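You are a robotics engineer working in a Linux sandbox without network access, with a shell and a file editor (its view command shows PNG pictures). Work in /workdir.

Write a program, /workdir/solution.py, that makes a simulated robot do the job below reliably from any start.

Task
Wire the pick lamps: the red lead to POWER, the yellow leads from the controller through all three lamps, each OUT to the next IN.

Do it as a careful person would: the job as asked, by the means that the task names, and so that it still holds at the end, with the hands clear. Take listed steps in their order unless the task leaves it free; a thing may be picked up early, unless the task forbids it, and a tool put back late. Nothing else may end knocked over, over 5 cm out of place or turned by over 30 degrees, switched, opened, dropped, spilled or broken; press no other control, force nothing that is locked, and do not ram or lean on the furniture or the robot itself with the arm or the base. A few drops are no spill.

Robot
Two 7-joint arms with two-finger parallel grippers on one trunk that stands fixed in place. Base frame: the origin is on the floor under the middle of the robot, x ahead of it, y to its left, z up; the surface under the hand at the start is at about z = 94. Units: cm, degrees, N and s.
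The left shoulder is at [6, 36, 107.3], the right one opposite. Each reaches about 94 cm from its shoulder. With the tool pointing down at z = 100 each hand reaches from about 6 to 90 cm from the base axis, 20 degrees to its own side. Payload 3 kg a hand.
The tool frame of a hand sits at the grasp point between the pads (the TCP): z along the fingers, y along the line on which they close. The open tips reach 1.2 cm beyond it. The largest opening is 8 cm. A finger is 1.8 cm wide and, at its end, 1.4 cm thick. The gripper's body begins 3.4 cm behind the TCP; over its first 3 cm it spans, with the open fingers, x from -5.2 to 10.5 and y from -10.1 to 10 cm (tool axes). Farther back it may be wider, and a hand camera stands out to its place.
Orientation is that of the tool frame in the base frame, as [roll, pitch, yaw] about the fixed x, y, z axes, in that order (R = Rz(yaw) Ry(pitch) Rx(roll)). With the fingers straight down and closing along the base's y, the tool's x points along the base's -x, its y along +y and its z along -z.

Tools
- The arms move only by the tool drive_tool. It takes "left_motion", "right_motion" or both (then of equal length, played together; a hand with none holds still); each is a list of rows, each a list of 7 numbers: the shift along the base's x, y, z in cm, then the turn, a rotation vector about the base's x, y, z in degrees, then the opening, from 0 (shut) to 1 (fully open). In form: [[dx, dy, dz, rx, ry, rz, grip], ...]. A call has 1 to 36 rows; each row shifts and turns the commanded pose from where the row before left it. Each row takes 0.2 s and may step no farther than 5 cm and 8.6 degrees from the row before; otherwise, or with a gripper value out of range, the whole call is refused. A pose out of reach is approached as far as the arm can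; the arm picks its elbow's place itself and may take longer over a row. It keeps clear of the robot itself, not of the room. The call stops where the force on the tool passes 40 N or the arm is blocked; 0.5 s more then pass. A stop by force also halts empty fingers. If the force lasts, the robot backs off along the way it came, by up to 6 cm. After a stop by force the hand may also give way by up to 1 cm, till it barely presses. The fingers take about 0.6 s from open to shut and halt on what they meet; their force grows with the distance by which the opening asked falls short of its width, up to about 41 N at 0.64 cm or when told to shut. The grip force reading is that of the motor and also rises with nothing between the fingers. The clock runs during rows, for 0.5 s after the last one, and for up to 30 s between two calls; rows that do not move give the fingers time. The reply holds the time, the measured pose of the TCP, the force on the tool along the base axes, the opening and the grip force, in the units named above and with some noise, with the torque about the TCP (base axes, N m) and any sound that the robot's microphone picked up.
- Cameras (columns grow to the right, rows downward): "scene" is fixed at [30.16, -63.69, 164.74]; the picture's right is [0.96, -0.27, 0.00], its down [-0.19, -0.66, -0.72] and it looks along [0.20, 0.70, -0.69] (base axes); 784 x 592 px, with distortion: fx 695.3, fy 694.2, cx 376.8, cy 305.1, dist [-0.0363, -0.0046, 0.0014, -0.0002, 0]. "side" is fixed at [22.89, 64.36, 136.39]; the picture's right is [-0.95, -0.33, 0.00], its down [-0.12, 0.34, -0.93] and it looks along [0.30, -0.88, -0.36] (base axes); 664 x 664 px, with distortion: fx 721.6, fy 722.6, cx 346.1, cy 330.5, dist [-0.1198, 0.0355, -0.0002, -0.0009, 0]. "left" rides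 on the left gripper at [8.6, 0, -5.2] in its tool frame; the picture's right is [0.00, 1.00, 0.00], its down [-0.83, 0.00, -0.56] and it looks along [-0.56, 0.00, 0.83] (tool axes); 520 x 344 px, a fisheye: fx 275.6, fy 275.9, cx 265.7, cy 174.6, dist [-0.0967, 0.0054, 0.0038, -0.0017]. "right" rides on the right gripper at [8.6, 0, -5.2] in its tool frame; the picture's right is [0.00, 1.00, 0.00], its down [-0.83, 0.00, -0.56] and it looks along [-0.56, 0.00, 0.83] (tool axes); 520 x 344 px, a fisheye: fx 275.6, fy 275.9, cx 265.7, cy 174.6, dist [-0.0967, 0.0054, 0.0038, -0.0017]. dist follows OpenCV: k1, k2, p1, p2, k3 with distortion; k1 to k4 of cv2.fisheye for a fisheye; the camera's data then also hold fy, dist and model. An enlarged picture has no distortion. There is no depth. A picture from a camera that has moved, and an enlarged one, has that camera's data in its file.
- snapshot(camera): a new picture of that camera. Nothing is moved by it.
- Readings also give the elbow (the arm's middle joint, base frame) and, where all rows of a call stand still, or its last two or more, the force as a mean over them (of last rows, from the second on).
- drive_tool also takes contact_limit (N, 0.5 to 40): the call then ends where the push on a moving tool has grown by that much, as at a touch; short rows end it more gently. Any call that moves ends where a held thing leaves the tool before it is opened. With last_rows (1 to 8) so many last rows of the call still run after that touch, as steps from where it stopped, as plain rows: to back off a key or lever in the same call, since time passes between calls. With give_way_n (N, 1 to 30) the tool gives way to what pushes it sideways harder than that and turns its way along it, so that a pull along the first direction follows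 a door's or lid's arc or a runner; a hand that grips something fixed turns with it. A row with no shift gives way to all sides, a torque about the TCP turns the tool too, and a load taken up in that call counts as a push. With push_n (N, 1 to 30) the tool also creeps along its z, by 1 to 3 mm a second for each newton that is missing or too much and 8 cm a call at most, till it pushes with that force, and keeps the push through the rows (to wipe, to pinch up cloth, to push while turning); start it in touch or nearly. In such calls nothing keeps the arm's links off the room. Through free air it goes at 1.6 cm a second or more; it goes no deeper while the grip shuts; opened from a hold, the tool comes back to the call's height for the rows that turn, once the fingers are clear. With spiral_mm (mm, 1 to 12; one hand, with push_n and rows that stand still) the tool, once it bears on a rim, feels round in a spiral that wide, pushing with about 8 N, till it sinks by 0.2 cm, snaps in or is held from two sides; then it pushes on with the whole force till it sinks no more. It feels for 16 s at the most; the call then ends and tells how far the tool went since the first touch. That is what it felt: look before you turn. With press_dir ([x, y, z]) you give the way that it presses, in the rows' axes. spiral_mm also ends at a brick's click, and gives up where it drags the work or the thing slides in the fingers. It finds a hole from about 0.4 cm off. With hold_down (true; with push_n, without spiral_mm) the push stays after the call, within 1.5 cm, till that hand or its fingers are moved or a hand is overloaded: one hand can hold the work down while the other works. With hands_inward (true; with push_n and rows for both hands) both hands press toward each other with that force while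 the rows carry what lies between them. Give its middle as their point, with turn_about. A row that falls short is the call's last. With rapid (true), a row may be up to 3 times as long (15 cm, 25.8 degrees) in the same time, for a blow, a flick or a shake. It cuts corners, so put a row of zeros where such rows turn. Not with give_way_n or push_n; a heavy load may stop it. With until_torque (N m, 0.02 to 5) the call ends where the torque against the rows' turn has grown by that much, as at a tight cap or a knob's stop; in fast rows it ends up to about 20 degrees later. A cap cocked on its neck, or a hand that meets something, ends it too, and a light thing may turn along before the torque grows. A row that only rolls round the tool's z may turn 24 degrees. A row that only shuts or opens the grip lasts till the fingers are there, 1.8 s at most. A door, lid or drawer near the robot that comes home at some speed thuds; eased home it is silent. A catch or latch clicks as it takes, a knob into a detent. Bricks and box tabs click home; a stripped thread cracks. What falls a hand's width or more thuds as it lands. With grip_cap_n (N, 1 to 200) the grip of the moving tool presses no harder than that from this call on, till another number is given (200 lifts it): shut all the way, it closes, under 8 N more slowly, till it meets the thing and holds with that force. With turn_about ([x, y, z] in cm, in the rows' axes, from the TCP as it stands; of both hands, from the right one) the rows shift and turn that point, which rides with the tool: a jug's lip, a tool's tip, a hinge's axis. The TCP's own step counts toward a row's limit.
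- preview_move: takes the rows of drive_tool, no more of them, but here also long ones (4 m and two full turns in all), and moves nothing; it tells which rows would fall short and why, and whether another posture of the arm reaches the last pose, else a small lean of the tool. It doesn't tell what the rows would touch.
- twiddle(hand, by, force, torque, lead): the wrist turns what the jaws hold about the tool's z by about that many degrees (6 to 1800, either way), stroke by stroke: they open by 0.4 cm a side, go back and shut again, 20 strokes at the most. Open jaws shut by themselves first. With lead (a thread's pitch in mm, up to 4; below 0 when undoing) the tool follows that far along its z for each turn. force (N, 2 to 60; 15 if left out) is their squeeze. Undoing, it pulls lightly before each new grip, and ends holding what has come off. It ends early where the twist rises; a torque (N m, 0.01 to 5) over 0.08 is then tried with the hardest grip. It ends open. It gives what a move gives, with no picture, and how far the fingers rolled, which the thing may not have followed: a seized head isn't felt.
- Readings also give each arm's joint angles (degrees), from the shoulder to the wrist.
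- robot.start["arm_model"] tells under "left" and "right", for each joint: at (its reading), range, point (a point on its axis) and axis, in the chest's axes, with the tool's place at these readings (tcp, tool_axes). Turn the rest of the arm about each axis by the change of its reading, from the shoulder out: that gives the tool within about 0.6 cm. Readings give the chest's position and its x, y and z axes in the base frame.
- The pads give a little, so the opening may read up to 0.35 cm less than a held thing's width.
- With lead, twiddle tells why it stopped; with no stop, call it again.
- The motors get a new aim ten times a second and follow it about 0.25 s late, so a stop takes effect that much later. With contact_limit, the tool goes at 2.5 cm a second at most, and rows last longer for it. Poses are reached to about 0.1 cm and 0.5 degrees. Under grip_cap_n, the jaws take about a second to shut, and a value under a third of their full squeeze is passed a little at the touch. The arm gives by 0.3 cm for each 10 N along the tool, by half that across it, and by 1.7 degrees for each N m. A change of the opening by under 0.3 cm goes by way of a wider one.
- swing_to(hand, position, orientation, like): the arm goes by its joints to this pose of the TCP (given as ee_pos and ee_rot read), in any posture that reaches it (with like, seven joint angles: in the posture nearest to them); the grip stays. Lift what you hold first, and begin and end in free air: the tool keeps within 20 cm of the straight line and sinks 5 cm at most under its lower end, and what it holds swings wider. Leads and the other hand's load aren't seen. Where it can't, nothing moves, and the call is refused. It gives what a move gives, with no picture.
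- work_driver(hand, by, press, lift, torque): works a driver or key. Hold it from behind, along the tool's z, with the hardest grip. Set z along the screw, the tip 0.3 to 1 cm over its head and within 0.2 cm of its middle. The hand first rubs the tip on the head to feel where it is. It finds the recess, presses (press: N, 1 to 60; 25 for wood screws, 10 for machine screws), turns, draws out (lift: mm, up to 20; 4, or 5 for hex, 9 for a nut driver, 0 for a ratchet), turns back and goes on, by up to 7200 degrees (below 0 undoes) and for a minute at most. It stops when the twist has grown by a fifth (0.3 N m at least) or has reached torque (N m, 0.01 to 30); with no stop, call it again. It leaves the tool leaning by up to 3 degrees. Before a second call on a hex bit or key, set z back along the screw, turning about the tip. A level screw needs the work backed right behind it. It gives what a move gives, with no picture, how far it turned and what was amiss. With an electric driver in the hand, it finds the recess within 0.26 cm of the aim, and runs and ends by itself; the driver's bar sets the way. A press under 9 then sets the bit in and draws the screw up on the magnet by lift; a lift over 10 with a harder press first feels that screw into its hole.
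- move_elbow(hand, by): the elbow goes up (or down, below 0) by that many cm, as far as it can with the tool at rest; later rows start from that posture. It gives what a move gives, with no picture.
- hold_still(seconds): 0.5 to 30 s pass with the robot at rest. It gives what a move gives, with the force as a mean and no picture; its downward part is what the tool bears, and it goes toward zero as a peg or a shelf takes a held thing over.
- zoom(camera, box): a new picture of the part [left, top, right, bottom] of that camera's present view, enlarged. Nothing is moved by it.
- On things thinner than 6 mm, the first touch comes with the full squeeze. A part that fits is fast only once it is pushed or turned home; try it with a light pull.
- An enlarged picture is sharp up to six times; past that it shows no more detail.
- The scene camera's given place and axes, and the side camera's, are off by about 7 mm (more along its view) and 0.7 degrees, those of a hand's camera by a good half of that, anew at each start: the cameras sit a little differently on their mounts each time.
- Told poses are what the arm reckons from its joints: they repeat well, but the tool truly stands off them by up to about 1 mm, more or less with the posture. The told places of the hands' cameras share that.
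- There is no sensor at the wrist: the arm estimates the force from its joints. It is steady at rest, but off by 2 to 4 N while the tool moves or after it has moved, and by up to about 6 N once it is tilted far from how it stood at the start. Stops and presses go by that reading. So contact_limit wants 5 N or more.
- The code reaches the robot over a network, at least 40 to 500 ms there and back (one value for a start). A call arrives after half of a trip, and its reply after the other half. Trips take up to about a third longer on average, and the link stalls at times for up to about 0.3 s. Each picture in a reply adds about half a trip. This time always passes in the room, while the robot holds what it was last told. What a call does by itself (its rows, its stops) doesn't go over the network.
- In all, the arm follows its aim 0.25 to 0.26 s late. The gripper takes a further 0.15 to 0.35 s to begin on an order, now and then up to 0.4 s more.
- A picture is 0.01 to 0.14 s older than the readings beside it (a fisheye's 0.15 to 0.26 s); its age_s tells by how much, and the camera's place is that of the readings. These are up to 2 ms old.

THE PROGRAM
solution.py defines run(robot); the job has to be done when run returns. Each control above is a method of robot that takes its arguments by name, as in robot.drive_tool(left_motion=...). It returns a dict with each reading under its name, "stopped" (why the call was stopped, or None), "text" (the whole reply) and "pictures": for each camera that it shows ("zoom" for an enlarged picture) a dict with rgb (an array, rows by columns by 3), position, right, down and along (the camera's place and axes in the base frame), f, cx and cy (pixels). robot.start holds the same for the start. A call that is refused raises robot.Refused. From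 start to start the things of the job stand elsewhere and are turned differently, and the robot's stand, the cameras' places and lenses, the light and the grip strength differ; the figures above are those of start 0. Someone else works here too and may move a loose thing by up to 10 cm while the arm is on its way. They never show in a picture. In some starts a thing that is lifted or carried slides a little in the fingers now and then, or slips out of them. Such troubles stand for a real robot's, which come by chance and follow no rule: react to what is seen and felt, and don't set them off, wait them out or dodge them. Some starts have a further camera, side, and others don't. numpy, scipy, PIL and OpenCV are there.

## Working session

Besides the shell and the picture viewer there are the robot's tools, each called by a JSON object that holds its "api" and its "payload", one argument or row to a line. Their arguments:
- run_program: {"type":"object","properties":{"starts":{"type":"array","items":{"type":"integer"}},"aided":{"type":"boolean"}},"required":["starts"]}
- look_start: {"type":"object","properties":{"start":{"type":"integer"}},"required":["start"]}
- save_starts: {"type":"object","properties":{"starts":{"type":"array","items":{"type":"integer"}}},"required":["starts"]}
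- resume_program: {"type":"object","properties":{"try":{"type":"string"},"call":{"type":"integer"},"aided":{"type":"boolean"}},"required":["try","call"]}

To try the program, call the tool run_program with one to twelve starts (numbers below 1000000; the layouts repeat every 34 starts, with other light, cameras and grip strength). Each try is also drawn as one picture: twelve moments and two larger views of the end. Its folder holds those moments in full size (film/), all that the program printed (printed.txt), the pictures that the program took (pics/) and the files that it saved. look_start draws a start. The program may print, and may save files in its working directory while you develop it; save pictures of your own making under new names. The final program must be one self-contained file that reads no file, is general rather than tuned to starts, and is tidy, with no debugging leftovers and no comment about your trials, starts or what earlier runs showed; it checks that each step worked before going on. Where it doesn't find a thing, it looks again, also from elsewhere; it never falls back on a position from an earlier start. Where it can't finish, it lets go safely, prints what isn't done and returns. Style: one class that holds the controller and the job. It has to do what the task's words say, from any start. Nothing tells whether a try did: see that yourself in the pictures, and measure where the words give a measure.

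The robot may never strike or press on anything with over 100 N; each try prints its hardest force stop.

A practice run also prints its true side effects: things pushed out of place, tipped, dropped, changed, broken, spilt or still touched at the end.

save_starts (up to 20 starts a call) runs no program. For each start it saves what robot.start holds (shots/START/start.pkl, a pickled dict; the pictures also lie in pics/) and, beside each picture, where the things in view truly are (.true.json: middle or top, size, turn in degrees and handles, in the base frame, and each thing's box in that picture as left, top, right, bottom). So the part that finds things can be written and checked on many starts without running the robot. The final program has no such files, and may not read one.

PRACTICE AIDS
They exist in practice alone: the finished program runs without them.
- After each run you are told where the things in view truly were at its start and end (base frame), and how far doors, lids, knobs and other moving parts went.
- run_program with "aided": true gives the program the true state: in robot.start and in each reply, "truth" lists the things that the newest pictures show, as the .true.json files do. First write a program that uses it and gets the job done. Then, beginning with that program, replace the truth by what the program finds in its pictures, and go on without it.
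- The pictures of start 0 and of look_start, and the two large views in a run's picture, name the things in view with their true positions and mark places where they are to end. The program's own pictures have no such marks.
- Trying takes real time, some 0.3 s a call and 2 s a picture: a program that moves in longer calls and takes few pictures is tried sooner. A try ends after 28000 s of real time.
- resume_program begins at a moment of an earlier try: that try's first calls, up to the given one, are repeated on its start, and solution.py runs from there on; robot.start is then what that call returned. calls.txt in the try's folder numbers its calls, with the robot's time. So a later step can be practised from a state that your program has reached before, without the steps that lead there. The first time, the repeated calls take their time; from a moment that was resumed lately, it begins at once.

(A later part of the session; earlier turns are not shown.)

```bash
cd /workdir; sed -n 840,1260p solution.py
```

```text
    if len(sockets) == 1:
        return list(zip(loose, empty))
    if seated:
        return list(zip([plug for plug in loose if plug.mate is seated[0]], empty))
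    free = [plug for plug in loose if mate_is_loose(plug)]
    if not free:
        return []
    first = max(free, key=lambda plug: (plug.centre[1] + plug.mate.centre[1], curl(plug.cable)))
    return list(zip((first, first.mate), empty))


# ---------------------------------------------------------------- the robot

class LampWiring:
    """Drives the arms, one at a time, and does the job."""

    def __init__(self, robot):
        self.robot = robot
        self.reading = robot.start
        self.opening = dict.fromkeys(SIDE, FULL_OPENING)
        self.calibration = {}
        self.hand = None
        self.row = None
        self.mount = np.zeros(6)
        self.held = None
        self.undone = list(LINKS)
        self.touched = False
        self.misses = 0
        self.allowed_gap = np.full(len(SOCKET_NAMES), HOME_GAP)

    # ---- controller

    def sensed(self, name):
        return np.array(self.reading[f"{self.hand}_{name}"], float)

    def heard(self, sound):
        return sound in str(self.reading.get("heard"))

    def pose(self):
        axes = Rotation.from_euler("xyz", self.sensed("ee_rot"), degrees=True).as_matrix()
        return self.sensed("ee_pos"), axes

    def drive(self, shift=(0, 0, 0), spin=(0, 0, 0), step=4.0, rest=0, **options):
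        """Shift and turn the working hand in even rows. False if the call was stopped."""
        count = int(np.ceil(max(1, np.linalg.norm(shift) / step, np.linalg.norm(spin) / 7.5)))
        count = min(count, MOST_ROWS - rest)
        grip = self.opening[self.hand] / FULL_OPENING
        row = (np.r_[shift, spin] / count).tolist() + [grip]
        rows = [row] * count + [[0.0] * 6 + [grip]] * rest
        self.reading = self.robot.drive_tool(**{f"{self.hand}_motion": rows}, **options)
        return self.reading["stopped"] is None

    def move(self, position, axes, **options):
        """Go straight to a pose. False if the hand was stopped or did not get there."""
        here, facing = self.pose()
        free = self.drive(position - here, turn_between(facing, axes), **options)
        here, facing = self.pose()
        return (free and np.linalg.norm(position - here) < 0.6
                and np.linalg.norm(turn_between(facing, axes)) < 3)

    def set_jaws(self, opening):
        self.opening[self.hand] = opening
        self.drive(rest=1)

    def look(self, box=None):
        """A new view of the working hand's camera, or of a part of its picture."""
        if box is None:
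            picture = self.robot.snapshot(camera=self.hand)["pictures"][self.hand]
        else:
            picture = self.robot.zoom(camera=self.hand, box=box)["pictures"]["zoom"]
        position, axes = self.pose()
        view = make_view({**picture, "position": position + axes @ LENS})
        view.hand = position, axes, float(self.sensed("opening"))
        return remounted(view, self.mount)

    def park(self):
        """Take the working hand up and away to its own side."""
        here, facing = self.pose()
        aside = np.array([38.0, 42.0 * SIDE[self.hand], TRAVEL_HEIGHT + 4])
        if here[2] < TRAVEL_HEIGHT - 8:
            self.move(np.r_[here[:2], TRAVEL_HEIGHT - 6], facing)
        if np.linalg.norm(aside - here) > 1:
            self.move(aside, tool_axes(0, 0))

    def before_row(self, back, y, z):
        """The place that far in front of the boxes' face."""
        row = self.row
        face = row.sockets[0] + row.left * (y - row.sockets[0][1]) / row.left[1]
        return np.r_[(face - back * row.inward)[:2], z]

    @staticmethod
    def setback(reason):
        print(f"Trying again: {reason}.")
        return False

    # ---- finding things

    def find_row(self):
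        """Find the sockets roughly, from the start's pictures or else from other places."""
        self.row = search_row([make_view(self.robot.start["pictures"][hand]) for hand in SIDE])
        for self.hand in SIDE:
            self.park()
        for x, y, tilt in ((44, 10, 10), (50, 0, 10), (38, 0, 0), (50, 20, 20)):
            if self.row is not None:
                break
            views = []
            for self.hand in SIDE:
                place = np.array([x, y * SIDE[self.hand], TRAVEL_HEIGHT])
                self.move(place, tool_axes(tilt, 0), rest=2)
                views.append(self.look())
                self.park()
            self.row = search_row(views)
        return self.row is not None

    def calibrate(self):
        """Measure the row, and how this hand's camera is mounted, by the sockets' rings."""
        self.mount = np.zeros(6)
        sightings = []
        for aside in (8, 2, 14):
            middle = self.row.sockets[3][1] + aside * SIDE[self.hand]
            self.move(self.before_row(16, middle, TRAVEL_HEIGHT - 6), tool_axes(0, self.row.yaw))
            for back, y, z, tilt, yaw in RING_VIEWS:
                self.move(self.before_row(back, middle + y, BENCH + z),
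                          tool_axes(tilt, self.row.yaw + yaw), rest=2)
                view = self.look()
                pixels = ring_pixels(view, self.row)
                if pixels:
                    sightings.append((view, pixels))
            self.move(self.before_row(16, middle, TRAVEL_HEIGHT - 6), tool_axes(0, self.row.yaw))
            if sum(len(pixels) >= 2 for _, pixels in sightings) >= len(RING_VIEWS):
                row, mount, miss = adjust_row(self.row, sightings)
                if miss < 1.5:
                    self.calibration[self.hand] = row, mount
                    return

    def use(self, hand):
        """Make this the working hand, with the other one out of its way."""
        if hand != self.hand:
            self.park()
            self.hand = hand
        if hand not in self.calibration:
            self.calibrate()
        if hand in self.calibration:
            self.row, self.mount = self.calibration[hand]
        return hand in self.calibration

    def survey(self, y, attempt):
        """The plugs and cables around y, from two views that differ with each attempt."""
        back, aside, height = SURVEY_PLACES[attempt % len(SURVEY_PLACES)]
        side = SIDE[self.hand]
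        inner = side * max(side * y - 8, -CROSS_REACH) + aside
        here = self.pose()[0]
        views = []
        for place in sorted((inner, inner + 16 * side), key=lambda place: abs(place - here[1])):
            self.move(self.before_row(back, place, height), tool_axes(-14, self.row.yaw), rest=2)
            views.append(without_fingers(self.look()))
        return find_plugs(views, self.row)

    # ---- holding a plug

    def holding(self):
        return abs(self.sensed("opening") - 2 * BODY[1]) < 0.3

    def held_plug(self):
        """The held plug in the base frame."""
        position, axes = self.pose()
        held = self.held
        return make_plug(held.colour, position + axes @ held.centre, axes @ held.axes)

    def pose_for(self, centre):
        """The hand's pose that puts the held plug there, its pin square to the boxes.

        A plug that hangs a little in the jaws is left so, for the hand to keep its lean.
        """
        square = self.row.axes @ self.held.axes.T
        sag = np.clip(TILT - np.degrees(np.arcsin(square[:, 2] @ self.row.inward)), 0, PLAY)
        axes = self.row.axes @ turn("y", -sag) @ self.held.axes.T
        pin = self.held.axes[:, 0] * (BODY[0] + PIN / 2)
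        return centre + square @ pin - axes @ (self.held.centre + pin), axes

    def carry(self, centre, **options):
        """Bring the held plug there, the hand at its usual lean. False if that fails."""
        axes = tool_axes(TILT, self.row.yaw)
        return self.move(centre - axes @ self.held.centre, axes, **options) and self.holding()

    def look_at_held(self):
        """Measure how the plug sits in the jaws. Gives the view, or None if it is not seen."""
        view = self.look(JAWS_BOX)
        plug = fit_held_plug(view, self.held_plug())
        if plug is None:
            return None
        position, axes = self.pose()
        self.held = make_plug(plug.colour, (plug.centre - position) @ axes, axes.T @ plug.axes)
        return view

    def let_go(self, opening=OPEN):
        """Open the jaws and draw the hand up and off."""
        self.set_jaws(opening)
        self.held = None
        self.drive(7 * UP - 0.7 * self.row.inward, step=2.5)

    def put_down(self):
        """Lay the held plug on the bench, a little way out from the boxes."""
        if self.holding():
            place = self.before_row(8, self.held_plug().centre[1], BENCH + BODY[2] + 0.1)
            self.carry(place + 2 * UP, step=2.0)
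            self.carry(place, step=0.5, contact_limit=7)
        self.let_go()

    def close_on(self, grasp):
        """From just above, lower the open jaws to a hold and shut them, unless they touch."""
        self.touched = True
        self.opening[self.hand] = grasp.opening
        if self.move(grasp.position + 3.5 * UP, grasp.axes, step=2.0):
            self.move(grasp.position, grasp.axes, step=0.25, contact_limit=8)
        if np.linalg.norm(self.sensed("ee_pos") - grasp.position) > 0.35:
            self.let_go(grasp.opening)
            return self.setback("the fingers came down on something")
        self.set_jaws(0.0)
        return True

    def take(self, plug, plugs):
        """Close the jaws on a plug, after a last look at it from just above."""
        grasp = plan_grasp(plug, plugs, self.row)
        self.opening[self.hand] = grasp.opening
        if grasp.cost > BLOCKED or not self.move(grasp.position + HOVER * UP, grasp.axes, rest=2):
            return self.setback("the hand could not get above the plug")
        seen = fit_plug([without_fingers(self.look())], plug, (0.6, 0.6, 0.08, 3.0, 3.0, 8.0))
        if seen.support < 0.45:
            return self.setback("the plug is not where it was seen")
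        plug.centre, plug.axes = seen.centre, seen.axes
        grasp = plan_grasp(plug, plugs, self.row)
        if grasp.cost > BLOCKED:
            return self.setback("there is no room for the fingers")
        if not self.close_on(grasp):
            return False
        if not self.holding():
            self.let_go(grasp.opening)
            return self.setback("the jaws did not close on a plug")
        level = tool_axes(grasp.tilt, 0).T
        self.held = make_plug(plug.colour, level @ [grasp.ahead, 0, -grasp.below], level)
        return True

    def draw_out(self, plug, plugs, socket, tug):
        """Pull a plug that cannot be taken into the open by its cable."""
        self.opening[self.hand] = tug.opening
        if not self.move(tug.position + HOVER * UP, tug.axes):
            return self.setback("the hand could not get above the cable")
        if not self.close_on(tug):
            return False
        caught = self.sensed("opening") > 0.1
        if caught:
            self.move(*plan_drag(plug, plugs, self.row, socket, tug), step=0.5, contact_limit=7)
        self.let_go(tug.opening)
        return caught or self.setback("the jaws did not close on the cable")

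    # ---- plugging

    def find_hole(self, socket):
        """Hold the plug low before the socket, and see both in one picture. Gives the hole."""
        row = self.row
        for low, back in ((1.1, 2.2), (1.3, 3.0), (1.3, 4.5)):
            stance = row.sockets[socket] - (BODY[0] + PIN + back) * row.inward - low * UP
            if not self.carry(stance, step=1.5, rest=2):
                return None
            view = self.look_at_held()
            if view is None:
                continue
            hole = match_socket(view, row, row.sockets[socket], 1.5 * HOLE_RADIUS, 0.5)
            if hole is not None:
                hole = centre_circle(view, row, hole, HOLE_RADIUS, 0.13)
            if hole is not None:
                return hole
        return None if view is None else row.sockets[socket]

    def push_home(self, home):
        """Push the plug in. True if it is heard to snap in, or is felt to be at full depth."""
        inward = self.row.inward
        short = (home - self.held_plug().centre) @ inward
        for force in (16, 24):
            self.drive((short + 1.2) * inward, step=0.15, contact_limit=force)
            if self.heard("snap"):
                return True
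            short = (home - self.held_plug().centre) @ inward
            if short > 0.7 * PIN or not self.holding():
                return False
        return short < 0.15 and self.look_at_held() is not None and np.linalg.norm(
            home - self.held_plug().centre) < 0.35

    def plug_in(self, socket):
        """Carry the held plug to a socket, seat it there and let go."""
        row = self.row
        high = row.sockets[socket][2] + 2
        before = row.sockets[socket] - (BODY[0] + PIN + 2.2) * row.inward
        taken_at = self.pose()
        lifted = self.drive((high - self.held_plug().centre[2]) * UP, step=1.5)
        if self.heard("pop"):
            self.move(*taken_at, step=0.5, contact_limit=7)
            self.let_go(4.2)
            return self.setback("lifting the plug pulled another one out")
        if lifted:
            self.carry(np.r_[before[:2], high], step=2.5)
        for _ in range(3):
            hole = self.find_hole(socket) if self.holding() else None
            if hole is None:
                break
            home = hole - BODY[0] * row.inward
            position, axes = self.pose_for(home)
            room = room_at_boxes(row, position, axes, 2 * BODY[1])
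            if min(room, room_at_bench(position, axes)) < 0.2:
                break
            aimed = self.move(position - (PIN + 0.5) * row.inward, axes, step=0.7)
            if aimed and self.push_home(home):
                self.let_go()
                return True
            if self.holding():
                self.setback("the plug did not go home")
                self.drive(-2.0 * row.inward, step=0.7)
        reason = "could not be aimed as it was held" if self.holding() else "slipped out"
        self.put_down()
        return self.setback(f"the plug {reason}")

    def press_home(self, plug, plugs):
        """Push in a plug that stands out of its socket."""
        self.allowed_gap[plug.socket] += 0.1
        if not self.take(plug, plugs):
            return False
        self.drive((plug.gap + 0.8) * self.row.inward, step=0.15, contact_limit=18)
        self.let_go()
        return True

    def unplug(self, plug, plugs):
        """Pull a plug out of its socket and lay it down."""
        if not self.take(plug, plugs):
            return False
        self.drive(-2.5 * self.row.inward, step=0.5)
        self.put_down()
        return True

    # ---- the job

    def connect(self, ends, plugs):
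        """Seat, or else make room for, the first of these (plug, socket) pairs that allows it."""
        if not ends:
            return self.setback("the next plug is not to be seen")
        for plug, socket in ends:
            if self.misses < 2 and plan_grasp(plug, plugs, self.row).cost < BLOCKED:
                self.misses = 0 if self.take(plug, plugs) else self.misses + 1
                return self.misses == 0 and self.plug_in(socket)
            self.misses = 0
            tug = plan_tug(plug, plugs, self.row)
            if tug.cost < BLOCKED:
                return self.draw_out(plug, plugs, socket, tug)
        return self.setback("there is no room for the fingers")

    def wire(self, colour, sockets):
        """Work on one link until it is seen to be whole. False if that does not come about."""
        y = self.row.sockets[list(sockets), 1].mean()
        hands = sorted((hand for hand in SIDE if SIDE[hand] * y > -CROSS_REACH),
                       key=lambda hand: -SIDE[hand] * y)
        setbacks = doubts = 0
        for attempt in range(TRIES_PER_LINK):
            if not self.use(hands[setbacks // 6 % len(hands)]):
                setbacks += 3
                continue
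            plugs = self.survey(y, setbacks)
            seated = [plug for plug in plugs if plug.socket in sockets]
            proud = [plug for plug in seated
                     if self.allowed_gap[plug.socket] < min(plug.gap, LOOSE_GAP)]
            wrong = misplaced_plug(plugs, sockets)
            if proud:
                setbacks += not self.press_home(proud[0], plugs)
            elif wrong is None and len(seated) < len(sockets):
                doubts = 0
                ends = next_ends(plugs, colour, sockets)
                setbacks += not self.connect(ends if attempt < 6 else ends[::-1], plugs)
            elif wrong is None and (colour == "red" or seated[0].mate is seated[1] or doubts >= 2):
                return True
            elif doubts >= 2:
                doubts = 0
                setbacks += not self.unplug(wrong, plugs)
            else:
                doubts += 1
                setbacks += 1
        return False

    def do_job(self):
        """Make the links in their order, and go over them again until none needs a touch."""
        if not self.find_row():
            print("The sockets were not found.")
            return
        for _ in range(ROUNDS):
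            self.touched = False
            self.undone = list(LINKS)
            while self.undone and self.wire(*self.undone[0]):
                self.undone.pop(0)
            if not self.touched:
                return

    def run(self):
        try:
            self.do_job()
        except self.robot.Refused as refusal:
            print(f"Broken off, as a call was refused: {refusal}")
            if self.held is not None:
                self.put_down()
        self.park()
        for colour, sockets in self.undone:
            names = " and ".join(SOCKET_NAMES[socket] for socket in sockets)
            print(f"Not done, or not seen to be: the {colour} lead at {names}.")
        if not self.undone:
            print("The pick lamps are wired.")


def run(robot):
    LampWiring(robot).run()
```

View /workdir/runs/019_start5020/film.png

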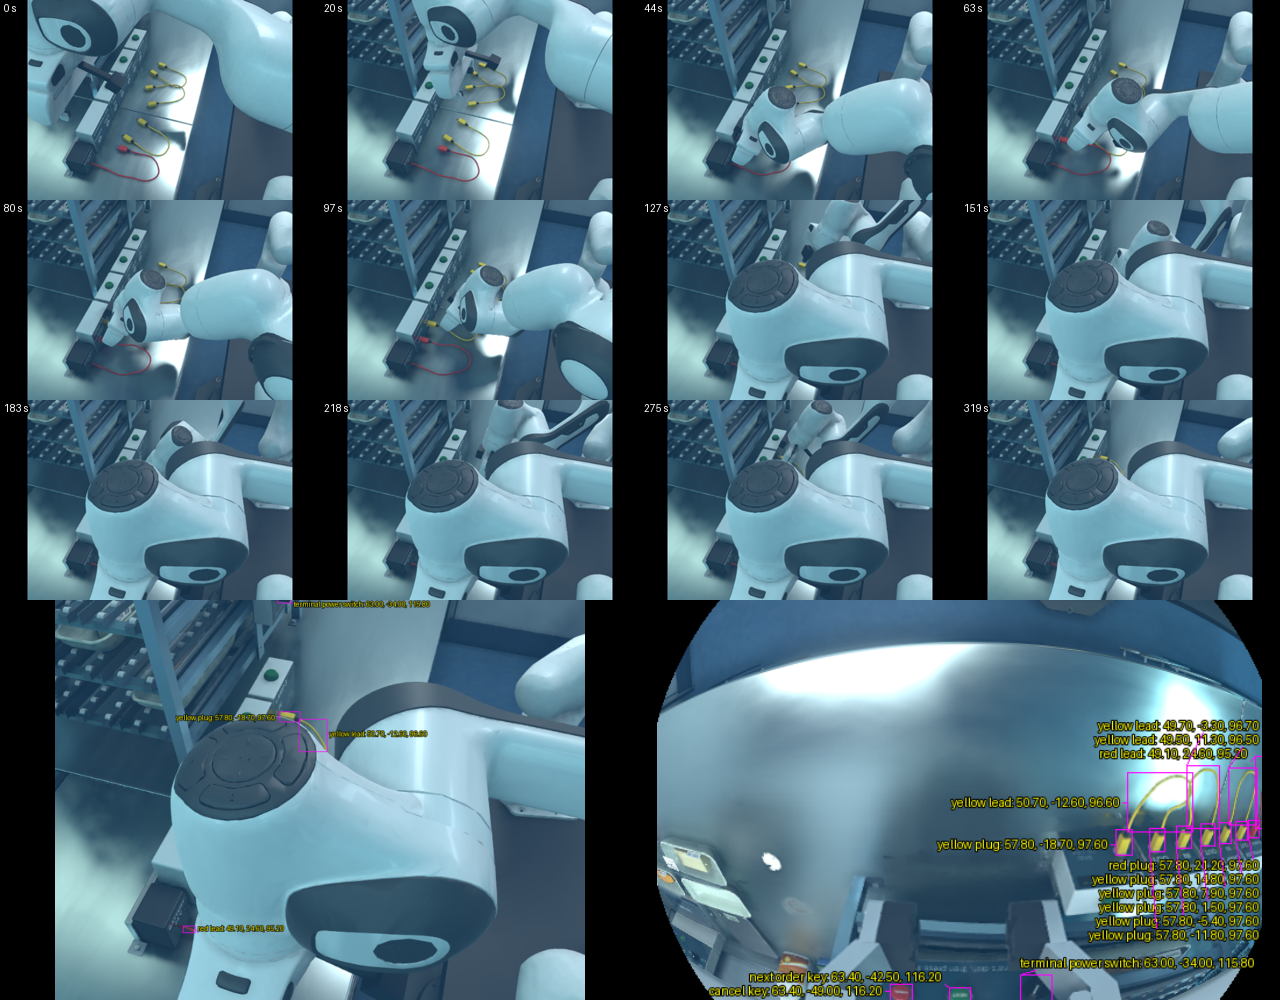

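{"api": "run_program", "payload": {
  "starts": [5002,5003,5004,5005,5007,5009,5010,5011,5013,5014,5015]
}}

```text
start 5002: the program ran to its end; ended at 314 s after 179 calls; force stops 0; side effects: none; picture: runs/020_start5002/film.png
truly, at the start (base frame, cm): red lead middle [52.2, 25.4, 94.4]; red plug middle [58.7, 20.8, 94.8], turned -89.0 degrees; yellow lead middle [47.7, 13.4, 94.3]; yellow plug middle [56.6, 16.1, 94.8], turned -99.0 degrees; yellow plug middle [55.3, 8.2, 94.8], turned -99.0 degrees; yellow lead middle [48.8, -3.2, 94.3]; yellow plug middle [56.6, 1.8, 94.8], turned -83.0 degrees; yellow plug middle [57.6, -6.2, 94.8], turned -83.0 degrees; yellow lead middle [41.5, -11.2, 94.3]; yellow plug middle [50.7, -10.3, 94.8], turned -110.0 degrees; yellow plug middle [48.0, -17.8, 94.8], turned -110.0 degrees; terminal power switch middle [68.0, -34.0, 115.8], turned to 30.0 degrees (shut -30.0, open 30.0); dish lid middle [81.0, -15.8, 111.6], turned -90.0 degrees; pumpkin slice middle [80.8, -15.6, 108.5], turned -90.0 degrees; long dish middle [81.0, -15.6, 108.7], turned -90.0 degrees; next order key middle [68.4, -42.5, 116.2], slid to -0.0 (shut 0.0, open 0.3)
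truly, at the end (base frame, cm): red lead middle [54.1, 24.5, 95.1]; red plug middle [62.8, 21.2, 97.6], turned -90.0 degrees; yellow lead middle [54.5, 11.3, 96.5]; yellow plug middle [62.8, 14.8, 97.6], turned -90.0 degrees; yellow plug middle [62.8, 7.9, 97.6], turned -90.0 degrees; yellow lead middle [54.5, -1.9, 96.3]; yellow plug middle [62.7, 1.5, 97.5], turned -90.0 degrees; yellow plug middle [62.8, -5.4, 97.6], turned -90.0 degrees; yellow lead middle [54.5, -15.2, 96.5]; yellow plug middle [62.8, -11.8, 97.6], turned -90.0 degrees; yellow plug middle [62.8, -18.7, 97.6], turned -90.0 degrees; next order key middle [68.4, -42.5, 116.2], slid to -0.0 (shut 0.0, open 0.3); terminal power switch middle [68.0, -34.0, 115.8], turned to 30.0 degrees (shut -30.0, open 30.0); cancel key middle [68.4, -49.0, 116.2], slid to -0.0 (shut 0.0, open 0.3); long dish middle [81.0, -45.0, 127.8], turned -90.0 degrees; firm tofu block middle [81.0, -45.0, 127.7], turned -90.0 degrees
truly, parts that move: terminal power switch turns from -30 (shut) to 30 (open) degrees: 30 at the start, 30 to 30 on the way, 30 at the end; next order key slides from 0 (shut) to 3 (open) mm: -0 at the start, -0 to -0 on the way, -0 at the end; cancel key slides from 0 (shut) to 3 (open) mm: -0 at the start, -0 to -0 on the way, -0 at the end; top tool drawer unit drawer slides from 0 (shut) to 480 (open) mm: 0 at the start, 0 to 0 on the way, 0 at the end; second tool drawer unit drawer slides from 0 (shut) to 480 (open) mm: 0 at the start, 0 to 0 on the way, 0 at the end
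The pick lamps are wired.

start 5003: the program ran to its end; ended at 308 s after 181 calls; force stops 0; side effects: none; picture: runs/020_start5003/film.png
truly, at the start (base frame, cm): red lead middle [47.0, 15.7, 94.4]; red plug middle [53.2, 10.5, 94.8], turned -93.0 degrees; yellow lead middle [43.6, 2.6, 94.3]; yellow plug middle [52.3, 5.8, 94.8], turned -95.0 degrees; yellow plug middle [51.6, -2.2, 94.8], turned -95.0 degrees; yellow lead middle [39.6, -13.8, 94.3]; yellow plug middle [47.4, -8.8, 94.8], turned -84.0 degrees; yellow plug middle [48.3, -16.8, 94.8], turned -83.0 degrees; yellow lead middle [41.8, -24.1, 94.3]; yellow plug middle [51.0, -22.6, 94.8], turned -107.0 degrees; yellow plug middle [48.7, -30.3, 94.8], turned -107.0 degrees; terminal power switch middle [63.0, -44.0, 115.8], turned to 30.0 degrees (shut -30.0, open 30.0); dish lid middle [76.0, -25.8, 111.6], turned -90.0 degrees; pumpkin slice middle [75.8, -25.6, 108.5], turned -90.0 degrees; next order key middle [63.4, -52.5, 116.2], slid to -0.0 (shut 0.0, open 0.3); long dish middle [76.0, -25.6, 108.7], turned -90.0 degrees
truly, at the end (base frame, cm): red lead middle [49.1, 14.5, 95.0]; red plug middle [57.7, 11.2, 97.5], turned -90.0 degrees; yellow lead middle [49.5, 1.4, 96.5]; yellow plug middle [57.8, 4.8, 97.6], turned -90.0 degrees; yellow plug middle [57.8, -2.1, 97.6], turned -91.0 degrees; yellow lead middle [49.5, -12.0, 96.5]; yellow plug middle [57.8, -8.5, 97.6], turned -90.0 degrees; yellow plug middle [57.8, -15.4, 97.6], turned -90.0 degrees; yellow lead middle [49.5, -25.2, 96.6]; yellow plug middle [57.8, -21.8, 97.6], turned -90.0 degrees; yellow plug middle [57.8, -28.7, 97.6], turned -90.0 degrees; terminal power switch middle [63.0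, -44.0, 115.8], turned to 30.0 degrees (shut -30.0, open 30.0); next order key middle [63.4, -52.5, 116.2], slid to -0.0 (shut 0.0, open 0.3); cancel key middle [63.4, -59.0, 116.2], slid to -0.0 (shut 0.0, open 0.3); long dish middle [76.0, -55.0, 127.8], turned -90.0 degrees; firm tofu block middle [76.0, -55.0, 127.7], turned -90.0 degrees
truly, parts that move: terminal power switch turns from -30 (shut) to 30 (open) degrees: 30 at the start, 30 to 30 on the way, 30 at the end; next order key slides from 0 (shut) to 3 (open) mm: -0 at the start, -0 to -0 on the way, -0 at the end; cancel key slides from 0 (shut) to 3 (open) mm: -0 at the start, -0 to -0 on the way, -0 at the end; top tool drawer unit drawer slides from 0 (shut) to 480 (open) mm: 0 at the start, 0 to 0 on the way, 0 at the end; second tool drawer unit drawer slides from 0 (shut) to 480 (open) mm: 0 at the start, 0 to 0 on the way, 0 at the end
The pick lamps are wired.

start 5004: the program ran to its end; ended at 372 s after 177 calls; force stops 0; side effects: none; picture: runs/020_start5004/film.png
truly, at the start (base frame, cm): red lead middle [60.8, 30.8, 94.4]; red plug middle [64.9, 25.3, 94.8], turned -84.0 degrees; yellow lead middle [56.4, 17.2, 94.3]; yellow plug middle [64.8, 21.0, 94.8], turned -91.0 degrees; yellow plug middle [64.6, 13.0, 94.8], turned -91.0 degrees; yellow lead middle [52.5, 1.9, 94.3]; yellow plug middle [60.3, 6.9, 94.8], turned -83.0 degrees; yellow plug middle [61.3, -1.0, 94.8], turned -83.0 degrees; yellow lead middle [60.3, -7.9, 94.3]; yellow plug middle [69.4, -9.4, 94.8], turned -125.0 degrees; yellow plug middle [64.8, -16.0, 94.8], turned -125.0 degrees; terminal power switch middle [78.0, -29.0, 115.8], turned to 30.0 degrees (shut -30.0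, open 30.0); next order key middle [78.5, -37.5, 116.2], slid to -0.0 (shut 0.0, open 0.3)
truly, at the end (base frame, cm): red lead middle [64.1, 29.8, 95.2]; red plug middle [72.8, 26.2, 97.6], turned -90.0 degrees; yellow lead middle [64.5, 16.4, 96.5]; yellow plug middle [72.8, 19.8, 97.6], turned -90.0 degrees; yellow plug middle [72.8, 12.9, 97.6], turned -90.0 degrees; yellow lead middle [64.5, 3.1, 96.6]; yellow plug middle [72.8, 6.5, 97.6], turned -90.0 degrees; yellow plug middle [72.8, -0.4, 97.6], turned -90.0 degrees; yellow lead middle [64.5, -10.3, 96.5]; yellow plug middle [72.8, -6.8, 97.6], turned -90.0 degrees; yellow plug middle [72.8, -13.7, 97.6], turned -89.0 degrees; cancel key middle [78.5, -44.0, 116.2], slid to -0.0 (shut 0.0, open 0.3); next order key middle [78.5, -37.5, 116.2], slid to -0.0 (shut 0.0, open 0.3); terminal power switch middle [78.0, -29.0, 115.8], turned to 30.0 degrees (shut -30.0, open 30.0)
truly, parts that move: terminal power switch turns from -30 (shut) to 30 (open) degrees: 30 at the start, 30 to 30 on the way, 30 at the end; next order key slides from 0 (shut) to 3 (open) mm: -0 at the start, -0 to -0 on the way, -0 at the end; cancel key slides from 0 (shut) to 3 (open) mm: -0 at the start, -0 to -0 on the way, -0 at the end; top tool drawer unit drawer slides from 0 (shut) to 480 (open) mm: 0 at the start, 0 to 0 on the way, 0 at the end; second tool drawer unit drawer slides from 0 (shut) to 480 (open) mm: 0 at the start, 0 to 0 on the way, 0 at the end
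The pick lamps are wired.

start 5005: the program ran to its end; ended at 318 s after 177 calls; force stops 0; side effects: none; picture: runs/020_start5005/film.png
truly, at the start (base frame, cm): red lead middle [52.2, 25.8, 94.4]; red plug middle [58.6, 20.6, 94.8], turned -97.0 degrees; yellow lead middle [45.8, 12.2, 94.3]; yellow plug middle [53.9, 16.6, 94.8], turned -87.0 degrees; yellow plug middle [54.3, 8.6, 94.8], turned -87.0 degrees; yellow lead middle [47.2, -7.1, 94.3]; yellow plug middle [52.7, 0.3, 94.8], turned -62.0 degrees; yellow plug middle [56.5, -6.7, 94.8], turned -62.0 degrees; yellow lead middle [52.2, -19.7, 94.3]; yellow plug middle [58.8, -13.1, 94.8], turned -71.0 degrees; yellow plug middle [61.4, -20.7, 94.8], turned -71.0 degrees; terminal power switch middle [68.0, -34.0, 115.8], turned to 30.0 degrees (shut -30.0, open 30.0); dish lid middle [81.0, -15.8, 111.6], turned -90.0 degrees; pumpkin slice middle [80.8, -15.6, 108.5], turned -90.0 degrees; long dish middle [81.0, -15.6, 108.7], turned -90.0 degrees; next order key middle [68.4, -42.5, 116.2], slid to -0.0 (shut 0.0, open 0.3)
truly, at the end (base frame, cm): red lead middle [54.1, 24.3, 95.1]; red plug middle [62.8, 21.2, 97.6], turned -90.0 degrees; yellow lead middle [54.5, 11.4, 96.4]; yellow plug middle [62.8, 14.8, 97.6], turned -90.0 degrees; yellow plug middle [62.8, 7.9, 97.6], turned -90.0 degrees; yellow lead middle [54.5, -1.9, 96.5]; yellow plug middle [62.8, 1.5, 97.6], turned -90.0 degrees; yellow plug middle [62.8, -5.4, 97.6], turned -91.0 degrees; yellow lead middle [54.5, -15.2, 96.6]; yellow plug middle [62.8, -11.8, 97.6], turned -90.0 degrees; yellow plug middle [62.8, -18.7, 97.6], turned -90.0 degrees; next order key middle [68.4, -42.5, 116.2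], slid to -0.0 (shut 0.0, open 0.3); terminal power switch middle [68.0, -34.0, 115.8], turned to 30.0 degrees (shut -30.0, open 30.0); cancel key middle [68.4, -49.0, 116.2], slid to -0.0 (shut 0.0, open 0.3); long dish middle [81.0, -45.0, 127.8], turned -90.0 degrees; dish lid middle [81.0, -45.2, 130.7], turned -90.0 degrees
truly, parts that move: terminal power switch turns from -30 (shut) to 30 (open) degrees: 30 at the start, 30 to 30 on the way, 30 at the end; next order key slides from 0 (shut) to 3 (open) mm: -0 at the start, -0 to -0 on the way, -0 at the end; cancel key slides from 0 (shut) to 3 (open) mm: -0 at the start, -0 to -0 on the way, -0 at the end; top tool drawer unit drawer slides from 0 (shut) to 480 (open) mm: 0 at the start, 0 to 0 on the way, 0 at the end; second tool drawer unit drawer slides from 0 (shut) to 480 (open) mm: 0 at the start, 0 to 0 on the way, 0 at the end
The pick lamps are wired.

start 5007: the program ran to its end; ended at 300 s after 179 calls; force stops 0; side effects: none; picture: runs/020_start5007/film.png
truly, at the start (base frame, cm): red lead middle [55.8, 21.4, 94.4]; red plug middle [60.1, 15.8, 94.8], turned -89.0 degrees; yellow lead middle [56.4, 8.7, 94.3]; yellow plug middle [65.3, 11.0, 94.8], turned -101.0 degrees; yellow plug middle [63.8, 3.1, 94.8], turned -101.0 degrees; yellow lead middle [55.2, -6.9, 94.3]; yellow plug middle [64.0, -3.8, 94.8], turned -96.0 degrees; yellow plug middle [63.1, -11.7, 94.8], turned -96.0 degrees; yellow lead middle [49.5, -22.4, 94.3]; yellow plug middle [57.5, -17.8, 94.8], turned -86.0 degrees; yellow plug middle [58.1, -25.8, 94.8], turned -86.0 degrees; terminal power switch middle [73.0, -39.0, 115.8], turned to 30.0 degrees (shut -30.0, open 30.0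); next order key middle [73.4, -47.5, 116.2], slid to -0.0 (shut 0.0, open 0.3); dish lid middle [86.0, -20.8, 111.6], turned -90.0 degrees; pumpkin slice middle [85.8, -20.6, 108.5], turned -90.0 degrees; long dish middle [86.0, -20.6, 108.7], turned -90.0 degrees
truly, at the end (base frame, cm): red lead middle [59.1, 19.6, 95.2]; red plug middle [67.8, 16.1, 97.6], turned -88.0 degrees; yellow lead middle [59.5, 6.4, 96.6]; yellow plug middle [67.8, 9.8, 97.6], turned -90.0 degrees; yellow plug middle [67.8, 2.9, 97.6], turned -90.0 degrees; yellow lead middle [59.5, -6.9, 96.6]; yellow plug middle [67.8, -3.5, 97.6], turned -90.0 degrees; yellow plug middle [67.8, -10.4, 97.6], turned -90.0 degrees; yellow lead middle [59.5, -20.2, 96.6]; yellow plug middle [67.8, -16.8, 97.6], turned -91.0 degrees; yellow plug middle [67.8, -23.7, 97.6], turned -90.0 degrees; terminal power switch middle [73.0, -39.0, 115.8], turned to 30.0 degrees (shut -30.0, open 30.0); next order key middle [73.4, -47.5, 116.2], slid to -0.0 (shut 0.0, open 0.3); cancel key middle [73.4, -54.0, 116.2], slid to -0.0 (shut 0.0, open 0.3)
truly, parts that move: terminal power switch turns from -30 (shut) to 30 (open) degrees: 30 at the start, 30 to 30 on the way, 30 at the end; next order key slides from 0 (shut) to 3 (open) mm: -0 at the start, -0 to -0 on the way, -0 at the end; cancel key slides from 0 (shut) to 3 (open) mm: -0 at the start, -0 to -0 on the way, -0 at the end; top tool drawer unit drawer slides from 0 (shut) to 480 (open) mm: 0 at the start, 0 to 0 on the way, 0 at the end; second tool drawer unit drawer slides from 0 (shut) to 480 (open) mm: 0 at the start, 0 to 0 on the way, 0 at the end
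The pick lamps are wired.

start 5009: the program ran to its end; ended at 329 s after 188 calls; force stops 0; side effects: none; picture: runs/020_start5009/film.png
truly, at the start (base frame, cm): red lead middle [56.4, 11.1, 94.4]; red plug middle [61.8, 6.0, 94.8], turned -90.0 degrees; yellow lead middle [54.2, -0.8, 94.3]; yellow plug middle [62.8, 2.7, 94.8], turned -93.0 degrees; yellow plug middle [62.3, -5.3, 94.8], turned -93.0 degrees; yellow lead middle [56.7, -19.4, 94.3]; yellow plug middle [63.8, -14.5, 94.8], turned -74.0 degrees; yellow plug middle [66.1, -22.2, 94.8], turned -74.0 degrees; yellow lead middle [48.3, -29.7, 94.3]; yellow plug middle [55.5, -24.0, 94.8], turned -77.0 degrees; yellow plug middle [57.3, -31.8, 94.8], turned -77.0 degrees; terminal power switch middle [73.0, -49.0, 115.8], turned to 30.0 degrees (shut -30.0, open 30.0); next order key middle [73.5, -57.5, 116.2], slid to -0.0 (shut 0.0, open 0.3)
truly, at the end (base frame, cm): red lead middle [59.1, 9.6, 95.1]; red plug middle [67.8, 6.2, 97.6], turned -90.0 degrees; yellow lead middle [59.5, -3.5, 96.5]; yellow plug middle [67.8, -0.2, 97.6], turned -90.0 degrees; yellow plug middle [67.8, -7.1, 97.6], turned -91.0 degrees; yellow lead middle [59.6, -15.6, 96.6]; yellow plug middle [67.8, -13.5, 97.6], turned -90.0 degrees; yellow plug middle [67.8, -20.4, 97.6], turned -90.0 degrees; yellow lead middle [59.5, -30.2, 96.5]; yellow plug middle [67.8, -26.8, 97.6], turned -90.0 degrees; yellow plug middle [67.8, -33.7, 97.6], turned -90.0 degrees; terminal power switch middle [73.0, -49.0, 115.8], turned to 30.0 degrees (shut -30.0, open 30.0)
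truly, parts that move: terminal power switch turns from -30 (shut) to 30 (open) degrees: 30 at the start, 30 to 30 on the way, 30 at the end; next order key slides from 0 (shut) to 3 (open) mm: -0 at the start, -0 to -0 on the way, -0 at the end; cancel key slides from 0 (shut) to 3 (open) mm: -0 at the start, -0 to -0 on the way, -0 at the end; top tool drawer unit drawer slides from 0 (shut) to 480 (open) mm: 0 at the start, 0 to 0 on the way, 0 at the end; second tool drawer unit drawer slides from 0 (shut) to 480 (open) mm: 0 at the start, 0 to 0 on the way, 0 at the end
The pick lamps are wired.

start 5010: the program ran to its end; ended at 306 s after 177 calls; force stops 0; side effects: none; picture: runs/020_start5010/film.png
truly, at the start (base frame, cm): red lead middle [57.0, 20.7, 94.4]; red plug middle [63.3, 15.6, 94.8], turned -94.0 degrees; yellow lead middle [55.1, 7.0, 94.3]; yellow plug middle [62.9, 12.0, 94.8], turned -83.0 degrees; yellow plug middle [63.9, 4.0, 94.8], turned -83.0 degrees; yellow lead middle [49.3, -8.1, 94.3]; yellow plug middle [56.4, -3.1, 94.8], turned -81.0 degrees; yellow plug middle [58.0, -8.0, 94.8], turned -63.0 degrees; yellow lead middle [45.2, -18.2, 94.3]; yellow plug middle [54.6, -17.0, 94.8], turned -108.0 degrees; yellow plug middle [51.5, -24.9, 94.8], turned -109.0 degrees; terminal power switch middle [73.0, -39.0, 115.8], turned to 30.0 degrees (shut -30.0, open 30.0); next order key middle [73.4, -47.5, 116.2], slid to -0.0 (shut 0.0, open 0.3); cancel key middle [73.4, -54.0, 116.2], slid to -0.0 (shut 0.0, open 0.3); dish lid middle [86.0, -20.8, 111.6], turned -90.0 degrees; pumpkin slice middle [85.8, -20.6, 108.5], turned -90.0 degrees
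truly, at the end (base frame, cm): red lead middle [59.1, 19.4, 95.1]; red plug middle [67.8, 16.2, 97.6], turned -90.0 degrees; yellow lead middle [59.5, 6.5, 96.6]; yellow plug middle [67.8, 9.9, 97.6], turned -92.0 degrees; yellow plug middle [67.8, 2.9, 97.6], turned -90.0 degrees; yellow lead middle [59.5, -7.0, 96.5]; yellow plug middle [67.8, -3.5, 97.6], turned -90.0 degrees; yellow plug middle [67.8, -10.4, 97.6], turned -90.0 degrees; yellow lead middle [59.5, -20.2, 96.6]; yellow plug middle [67.8, -16.8, 97.6], turned -90.0 degrees; yellow plug middle [67.8, -23.7, 97.6], turned -90.0 degrees; terminal power switch middle [73.0, -39.0, 115.8], turned to 30.0 degrees (shut -30.0, open 30.0); next order key middle [73.4, -47.5, 116.2], slid to -0.0 (shut 0.0, open 0.3); cancel key middle [73.4, -54.0, 116.2], slid to -0.0 (shut 0.0, open 0.3)
truly, parts that move: terminal power switch turns from -30 (shut) to 30 (open) degrees: 30 at the start, 30 to 30 on the way, 30 at the end; next order key slides from 0 (shut) to 3 (open) mm: -0 at the start, -0 to -0 on the way, -0 at the end; cancel key slides from 0 (shut) to 3 (open) mm: -0 at the start, -0 to -0 on the way, -0 at the end; top tool drawer unit drawer slides from 0 (shut) to 480 (open) mm: 0 at the start, 0 to 0 on the way, 0 at the end; second tool drawer unit drawer slides from 0 (shut) to 480 (open) mm: 0 at the start, 0 to 0 on the way, 0 at the end
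The pick lamps are wired.

start 5011: the program ran to its end; ended at 328 s after 177 calls; force stops 0; side effects: none; picture: runs/020_start5011/film.png
truly, at the start (base frame, cm): red lead middle [50.7, 20.6, 94.4]; red plug middle [54.7, 14.3, 94.8], turned -89.0 degrees; yellow lead middle [48.3, 5.8, 94.3]; yellow plug middle [56.2, 10.7, 94.8], turned -84.0 degrees; yellow plug middle [57.1, 2.8, 94.8], turned -84.0 degrees; yellow lead middle [48.4, -9.9, 94.3]; yellow plug middle [56.3, -5.1, 94.8], turned -85.0 degrees; yellow plug middle [57.0, -13.1, 94.8], turned -85.0 degrees; yellow lead middle [51.9, -27.8, 94.3]; yellow plug middle [56.4, -19.7, 94.8], turned -55.0 degrees; yellow plug middle [61.0, -26.3, 94.8], turned -55.0 degrees; terminal power switch middle [68.0, -39.0, 115.8], turned to 30.0 degrees (shut -30.0, open 30.0); dish lid middle [81.0, -20.8, 111.6], turned -90.0 degrees; pumpkin slice middle [80.8, -20.6, 108.5], turned -90.0 degrees; long dish middle [81.0, -20.6, 108.7], turned -90.0 degrees; next order key middle [68.4, -47.5, 116.2], slid to -0.0 (shut 0.0, open 0.3)
truly, at the end (base frame, cm): red lead middle [54.1, 19.8, 95.2]; red plug middle [62.8, 16.2, 97.6], turned -90.0 degrees; yellow lead middle [54.5, 6.3, 96.6]; yellow plug middle [62.8, 9.8, 97.6], turned -90.0 degrees; yellow plug middle [62.8, 2.9, 97.6], turned -90.0 degrees; yellow lead middle [54.5, -6.9, 96.6]; yellow plug middle [62.8, -3.5, 97.6], turned -90.0 degrees; yellow plug middle [62.8, -10.4, 97.6], turned -90.0 degrees; yellow lead middle [54.5, -20.2, 96.5]; yellow plug middle [62.8, -16.8, 97.6], turned -90.0 degrees; yellow plug middle [62.8, -23.7, 97.6], turned -90.0 degrees; terminal power switch middle [68.0,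 -39.0, 115.8], turned to 30.0 degrees (shut -30.0, open 30.0); next order key middle [68.4, -47.5, 116.2], slid to -0.0 (shut 0.0, open 0.3); cancel key middle [68.4, -54.0, 116.2], slid to -0.0 (shut 0.0, open 0.3); long dish middle [81.0, -50.0, 127.8], turned -90.0 degrees; dish lid middle [81.0, -50.2, 130.7], turned -90.0 degrees
truly, parts that move: terminal power switch turns from -30 (shut) to 30 (open) degrees: 30 at the start, 30 to 30 on the way, 30 at the end; next order key slides from 0 (shut) to 3 (open) mm: -0 at the start, -0 to -0 on the way, -0 at the end; cancel key slides from 0 (shut) to 3 (open) mm: -0 at the start, -0 to -0 on the way, -0 at the end; top tool drawer unit drawer slides from 0 (shut) to 480 (open) mm: 0 at the start, 0 to 0 on the way, 0 at the end; second tool drawer unit drawer slides from 0 (shut) to 480 (open) mm: 0 at the start, 0 to 0 on the way, 0 at the end
The pick lamps are wired.

start 5013: the program ran to its end; ended at 362 s after 181 calls; force stops 0; side effects: none; picture: runs/020_start5013/film.png
truly, at the start (base frame, cm): red lead middle [51.2, 11.1, 94.4]; red plug middle [56.1, 5.8, 94.8], turned -89.0 degrees; yellow lead middle [46.8, -3.4, 94.3]; yellow plug middle [54.3, 2.1, 94.8], turned -79.0 degrees; yellow plug middle [55.7, -5.8, 94.8], turned -79.0 degrees; yellow lead middle [50.7, -18.9, 94.3]; yellow plug middle [59.0, -14.8, 94.8], turned -89.0 degrees; yellow plug middle [59.1, -22.8, 94.8], turned -89.0 degrees; yellow lead middle [48.3, -34.7, 94.3]; yellow plug middle [56.9, -31.2, 94.8], turned -94.0 degrees; yellow plug middle [56.4, -39.2, 94.8], turned -94.0 degrees; terminal power switch middle [68.0, -49.0, 115.8], turned to 30.0 degrees (shut -30.0, open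 30.0); next order key middle [68.5, -57.5, 116.2], slid to -0.0 (shut 0.0, open 0.3); cancel key middle [68.5, -64.0, 116.2], slid to -0.0 (shut 0.0, open 0.3); dish lid middle [81.0, -30.8, 111.6], turned -90.0 degrees; pumpkin slice middle [80.8, -30.6, 108.5], turned -90.0 degrees
truly, at the end (base frame, cm): red lead middle [54.1, 9.7, 95.2]; red plug middle [62.8, 6.2, 97.6], turned -90.0 degrees; yellow lead middle [54.5, -3.6, 96.6]; yellow plug middle [62.8, -0.2, 97.6], turned -90.0 degrees; yellow plug middle [62.8, -7.1, 97.6], turned -90.0 degrees; yellow lead middle [54.5, -16.9, 96.5]; yellow plug middle [62.8, -13.5, 97.6], turned -90.0 degrees; yellow plug middle [62.8, -20.4, 97.6], turned -90.0 degrees; yellow lead middle [54.5, -30.2, 96.5]; yellow plug middle [62.8, -26.8, 97.6], turned -90.0 degrees; yellow plug middle [62.8, -33.7, 97.6], turned -90.0 degrees; terminal power switch middle [68.0, -49.0, 115.8], turned to 30.0 degrees (shut -30.0, open 30.0); next order key middle [68.5, -57.5, 116.2], slid to -0.0 (shut 0.0, open 0.3); cancel key middle [68.5, -64.0, 116.2], slid to -0.0 (shut 0.0, open 0.3)
truly, parts that move: terminal power switch turns from -30 (shut) to 30 (open) degrees: 30 at the start, 30 to 30 on the way, 30 at the end; next order key slides from 0 (shut) to 3 (open) mm: -0 at the start, -0 to -0 on the way, -0 at the end; cancel key slides from 0 (shut) to 3 (open) mm: -0 at the start, -0 to -0 on the way, -0 at the end; top tool drawer unit drawer slides from 0 (shut) to 480 (open) mm: 0 at the start, 0 to 0 on the way, 0 at the end; second tool drawer unit drawer slides from 0 (shut) to 480 (open) mm: 0 at the start, 0 to 0 on the way, 0 at the end
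The pick lamps are wired.

start 5014: the program ran to its end; ended at 305 s after 177 calls; force stops 0; side effects: none; picture: runs/020_start5014/film.png
truly, at the start (base frame, cm): red lead middle [55.7, 15.5, 94.4]; red plug middle [59.4, 8.7, 94.8], turned -92.0 degrees; yellow lead middle [57.5, 4.4, 94.3]; yellow plug middle [66.9, 6.5, 94.8], turned -108.0 degrees; yellow plug middle [64.4, -1.1, 94.8], turned -108.0 degrees; yellow lead middle [57.0, -14.8, 94.3]; yellow plug middle [64.0, -8.7, 94.8], turned -75.0 degrees; yellow plug middle [66.1, -16.4, 94.8], turned -75.0 degrees; yellow lead middle [42.4, -23.2, 94.3]; yellow plug middle [50.8, -19.5, 94.8], turned -92.0 degrees; yellow plug middle [50.6, -27.5, 94.8], turned -92.0 degrees; terminal power switch middle [73.0, -44.0, 115.8], turned to 30.0 degrees (shut -30.0, open 30.0); cancel key middle [73.5, -59.0, 116.2], slid to -0.0 (shut 0.0, open 0.3); dish lid middle [86.0, -25.8, 111.6], turned -90.0 degrees; pumpkin slice middle [85.8, -25.6, 108.5], turned -90.0 degrees; long dish middle [86.0, -25.6, 108.7], turned -90.0 degrees
truly, at the end (base frame, cm): red lead middle [59.0, 14.9, 95.2]; red plug middle [67.8, 11.2, 97.6], turned -91.0 degrees; yellow lead middle [59.5, 0.5, 96.6]; yellow plug middle [67.8, 4.8, 97.6], turned -91.0 degrees; yellow plug middle [67.8, -2.1, 97.6], turned -91.0 degrees; yellow lead middle [59.5, -12.0, 96.5]; yellow plug middle [67.8, -8.5, 97.6], turned -90.0 degrees; yellow plug middle [67.8, -15.5, 97.6], turned -88.0 degrees; yellow lead middle [59.5, -25.2, 96.6]; yellow plug middle [67.8, -21.8, 97.6], turned -90.0 degrees; yellow plug middle [67.8, -28.7, 97.6], turned -90.0 degrees; terminal power switch middle [73.0,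 -44.0, 115.8], turned to 30.0 degrees (shut -30.0, open 30.0); next order key middle [73.5, -52.5, 116.2], slid to -0.0 (shut 0.0, open 0.3); cancel key middle [73.5, -59.0, 116.2], slid to -0.0 (shut 0.0, open 0.3)
truly, parts that move: terminal power switch turns from -30 (shut) to 30 (open) degrees: 30 at the start, 30 to 30 on the way, 30 at the end; cancel key slides from 0 (shut) to 3 (open) mm: -0 at the start, -0 to -0 on the way, -0 at the end; top tool drawer unit drawer slides from 0 (shut) to 480 (open) mm: 0 at the start, 0 to 0 on the way, 0 at the end; second tool drawer unit drawer slides from 0 (shut) to 480 (open) mm: 0 at the start, 0 to 0 on the way, 0 at the end; next order key slides from 0 (shut) to 3 (open) mm: -0 at the start, -0 to -0 on the way, -0 at the end
The pick lamps are wired.

start 5015: the program ran to its end; ended at 333 s after 189 calls; force stops 0; side effects: none; picture: runs/020_start5015/film.png
truly, at the start (base frame, cm): red lead middle [61.5, 26.0, 94.4]; red plug middle [66.9, 20.8, 94.8], turned -90.0 degrees; yellow lead middle [54.4, 14.6, 94.3]; yellow plug middle [63.5, 16.7, 94.8], turned -103.0 degrees; yellow plug middle [61.7, 8.8, 94.8], turned -103.0 degrees; yellow lead middle [53.5, -4.9, 94.3]; yellow plug middle [60.3, 1.4, 94.8], turned -73.0 degrees; yellow plug middle [62.6, -6.2, 94.8], turned -73.0 degrees; yellow lead middle [55.4, -16.2, 94.3]; yellow plug middle [64.6, -15.5, 94.8], turned -111.0 degrees; yellow plug middle [61.7, -22.9, 94.8], turned -111.0 degrees; terminal power switch middle [78.0, -34.0, 115.8], turned to 30.0 degrees (shut -30.0, open 30.0)
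truly, at the end (base frame, cm): red lead middle [64.1, 24.7, 95.1]; red plug middle [72.8, 21.2, 97.6], turned -90.0 degrees; yellow lead middle [64.5, 11.4, 96.6]; yellow plug middle [72.8, 14.8, 97.6], turned -90.0 degrees; yellow plug middle [72.8, 7.9, 97.6], turned -90.0 degrees; yellow lead middle [64.5, -2.0, 96.5]; yellow plug middle [72.8, 1.5, 97.6], turned -90.0 degrees; yellow plug middle [72.8, -5.5, 97.6], turned -88.0 degrees; yellow lead middle [64.5, -15.2, 96.5]; yellow plug middle [72.8, -11.8, 97.6], turned -90.0 degrees; yellow plug middle [72.8, -18.7, 97.6], turned -91.0 degrees; next order key middle [78.5, -42.5, 116.2], slid to -0.0 (shut 0.0, open 0.3); terminal power switch middle [78.0, -34.0, 115.8], turned to 30.0 degrees (shut -30.0, open 30.0); cancel key middle [78.5, -49.0, 116.2], slid to -0.0 (shut 0.0, open 0.3)
truly, parts that move: terminal power switch turns from -30 (shut) to 30 (open) degrees: 30 at the start, 30 to 30 on the way, 30 at the end; next order key slides from 0 (shut) to 3 (open) mm: -0 at the start, -0 to -0 on the way, -0 at the end; cancel key slides from 0 (shut) to 3 (open) mm: -0 at the start, -0 to -0 on the way, -0 at the end; top tool drawer unit drawer slides from 0 (shut) to 480 (open) mm: 0 at the start, 0 to 0 on the way, 0 at the end; second tool drawer unit drawer slides from 0 (shut) to 480 (open) mm: 0 at the start, 0 to 0 on the way, 0 at the end
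The pick lamps are wired.
```

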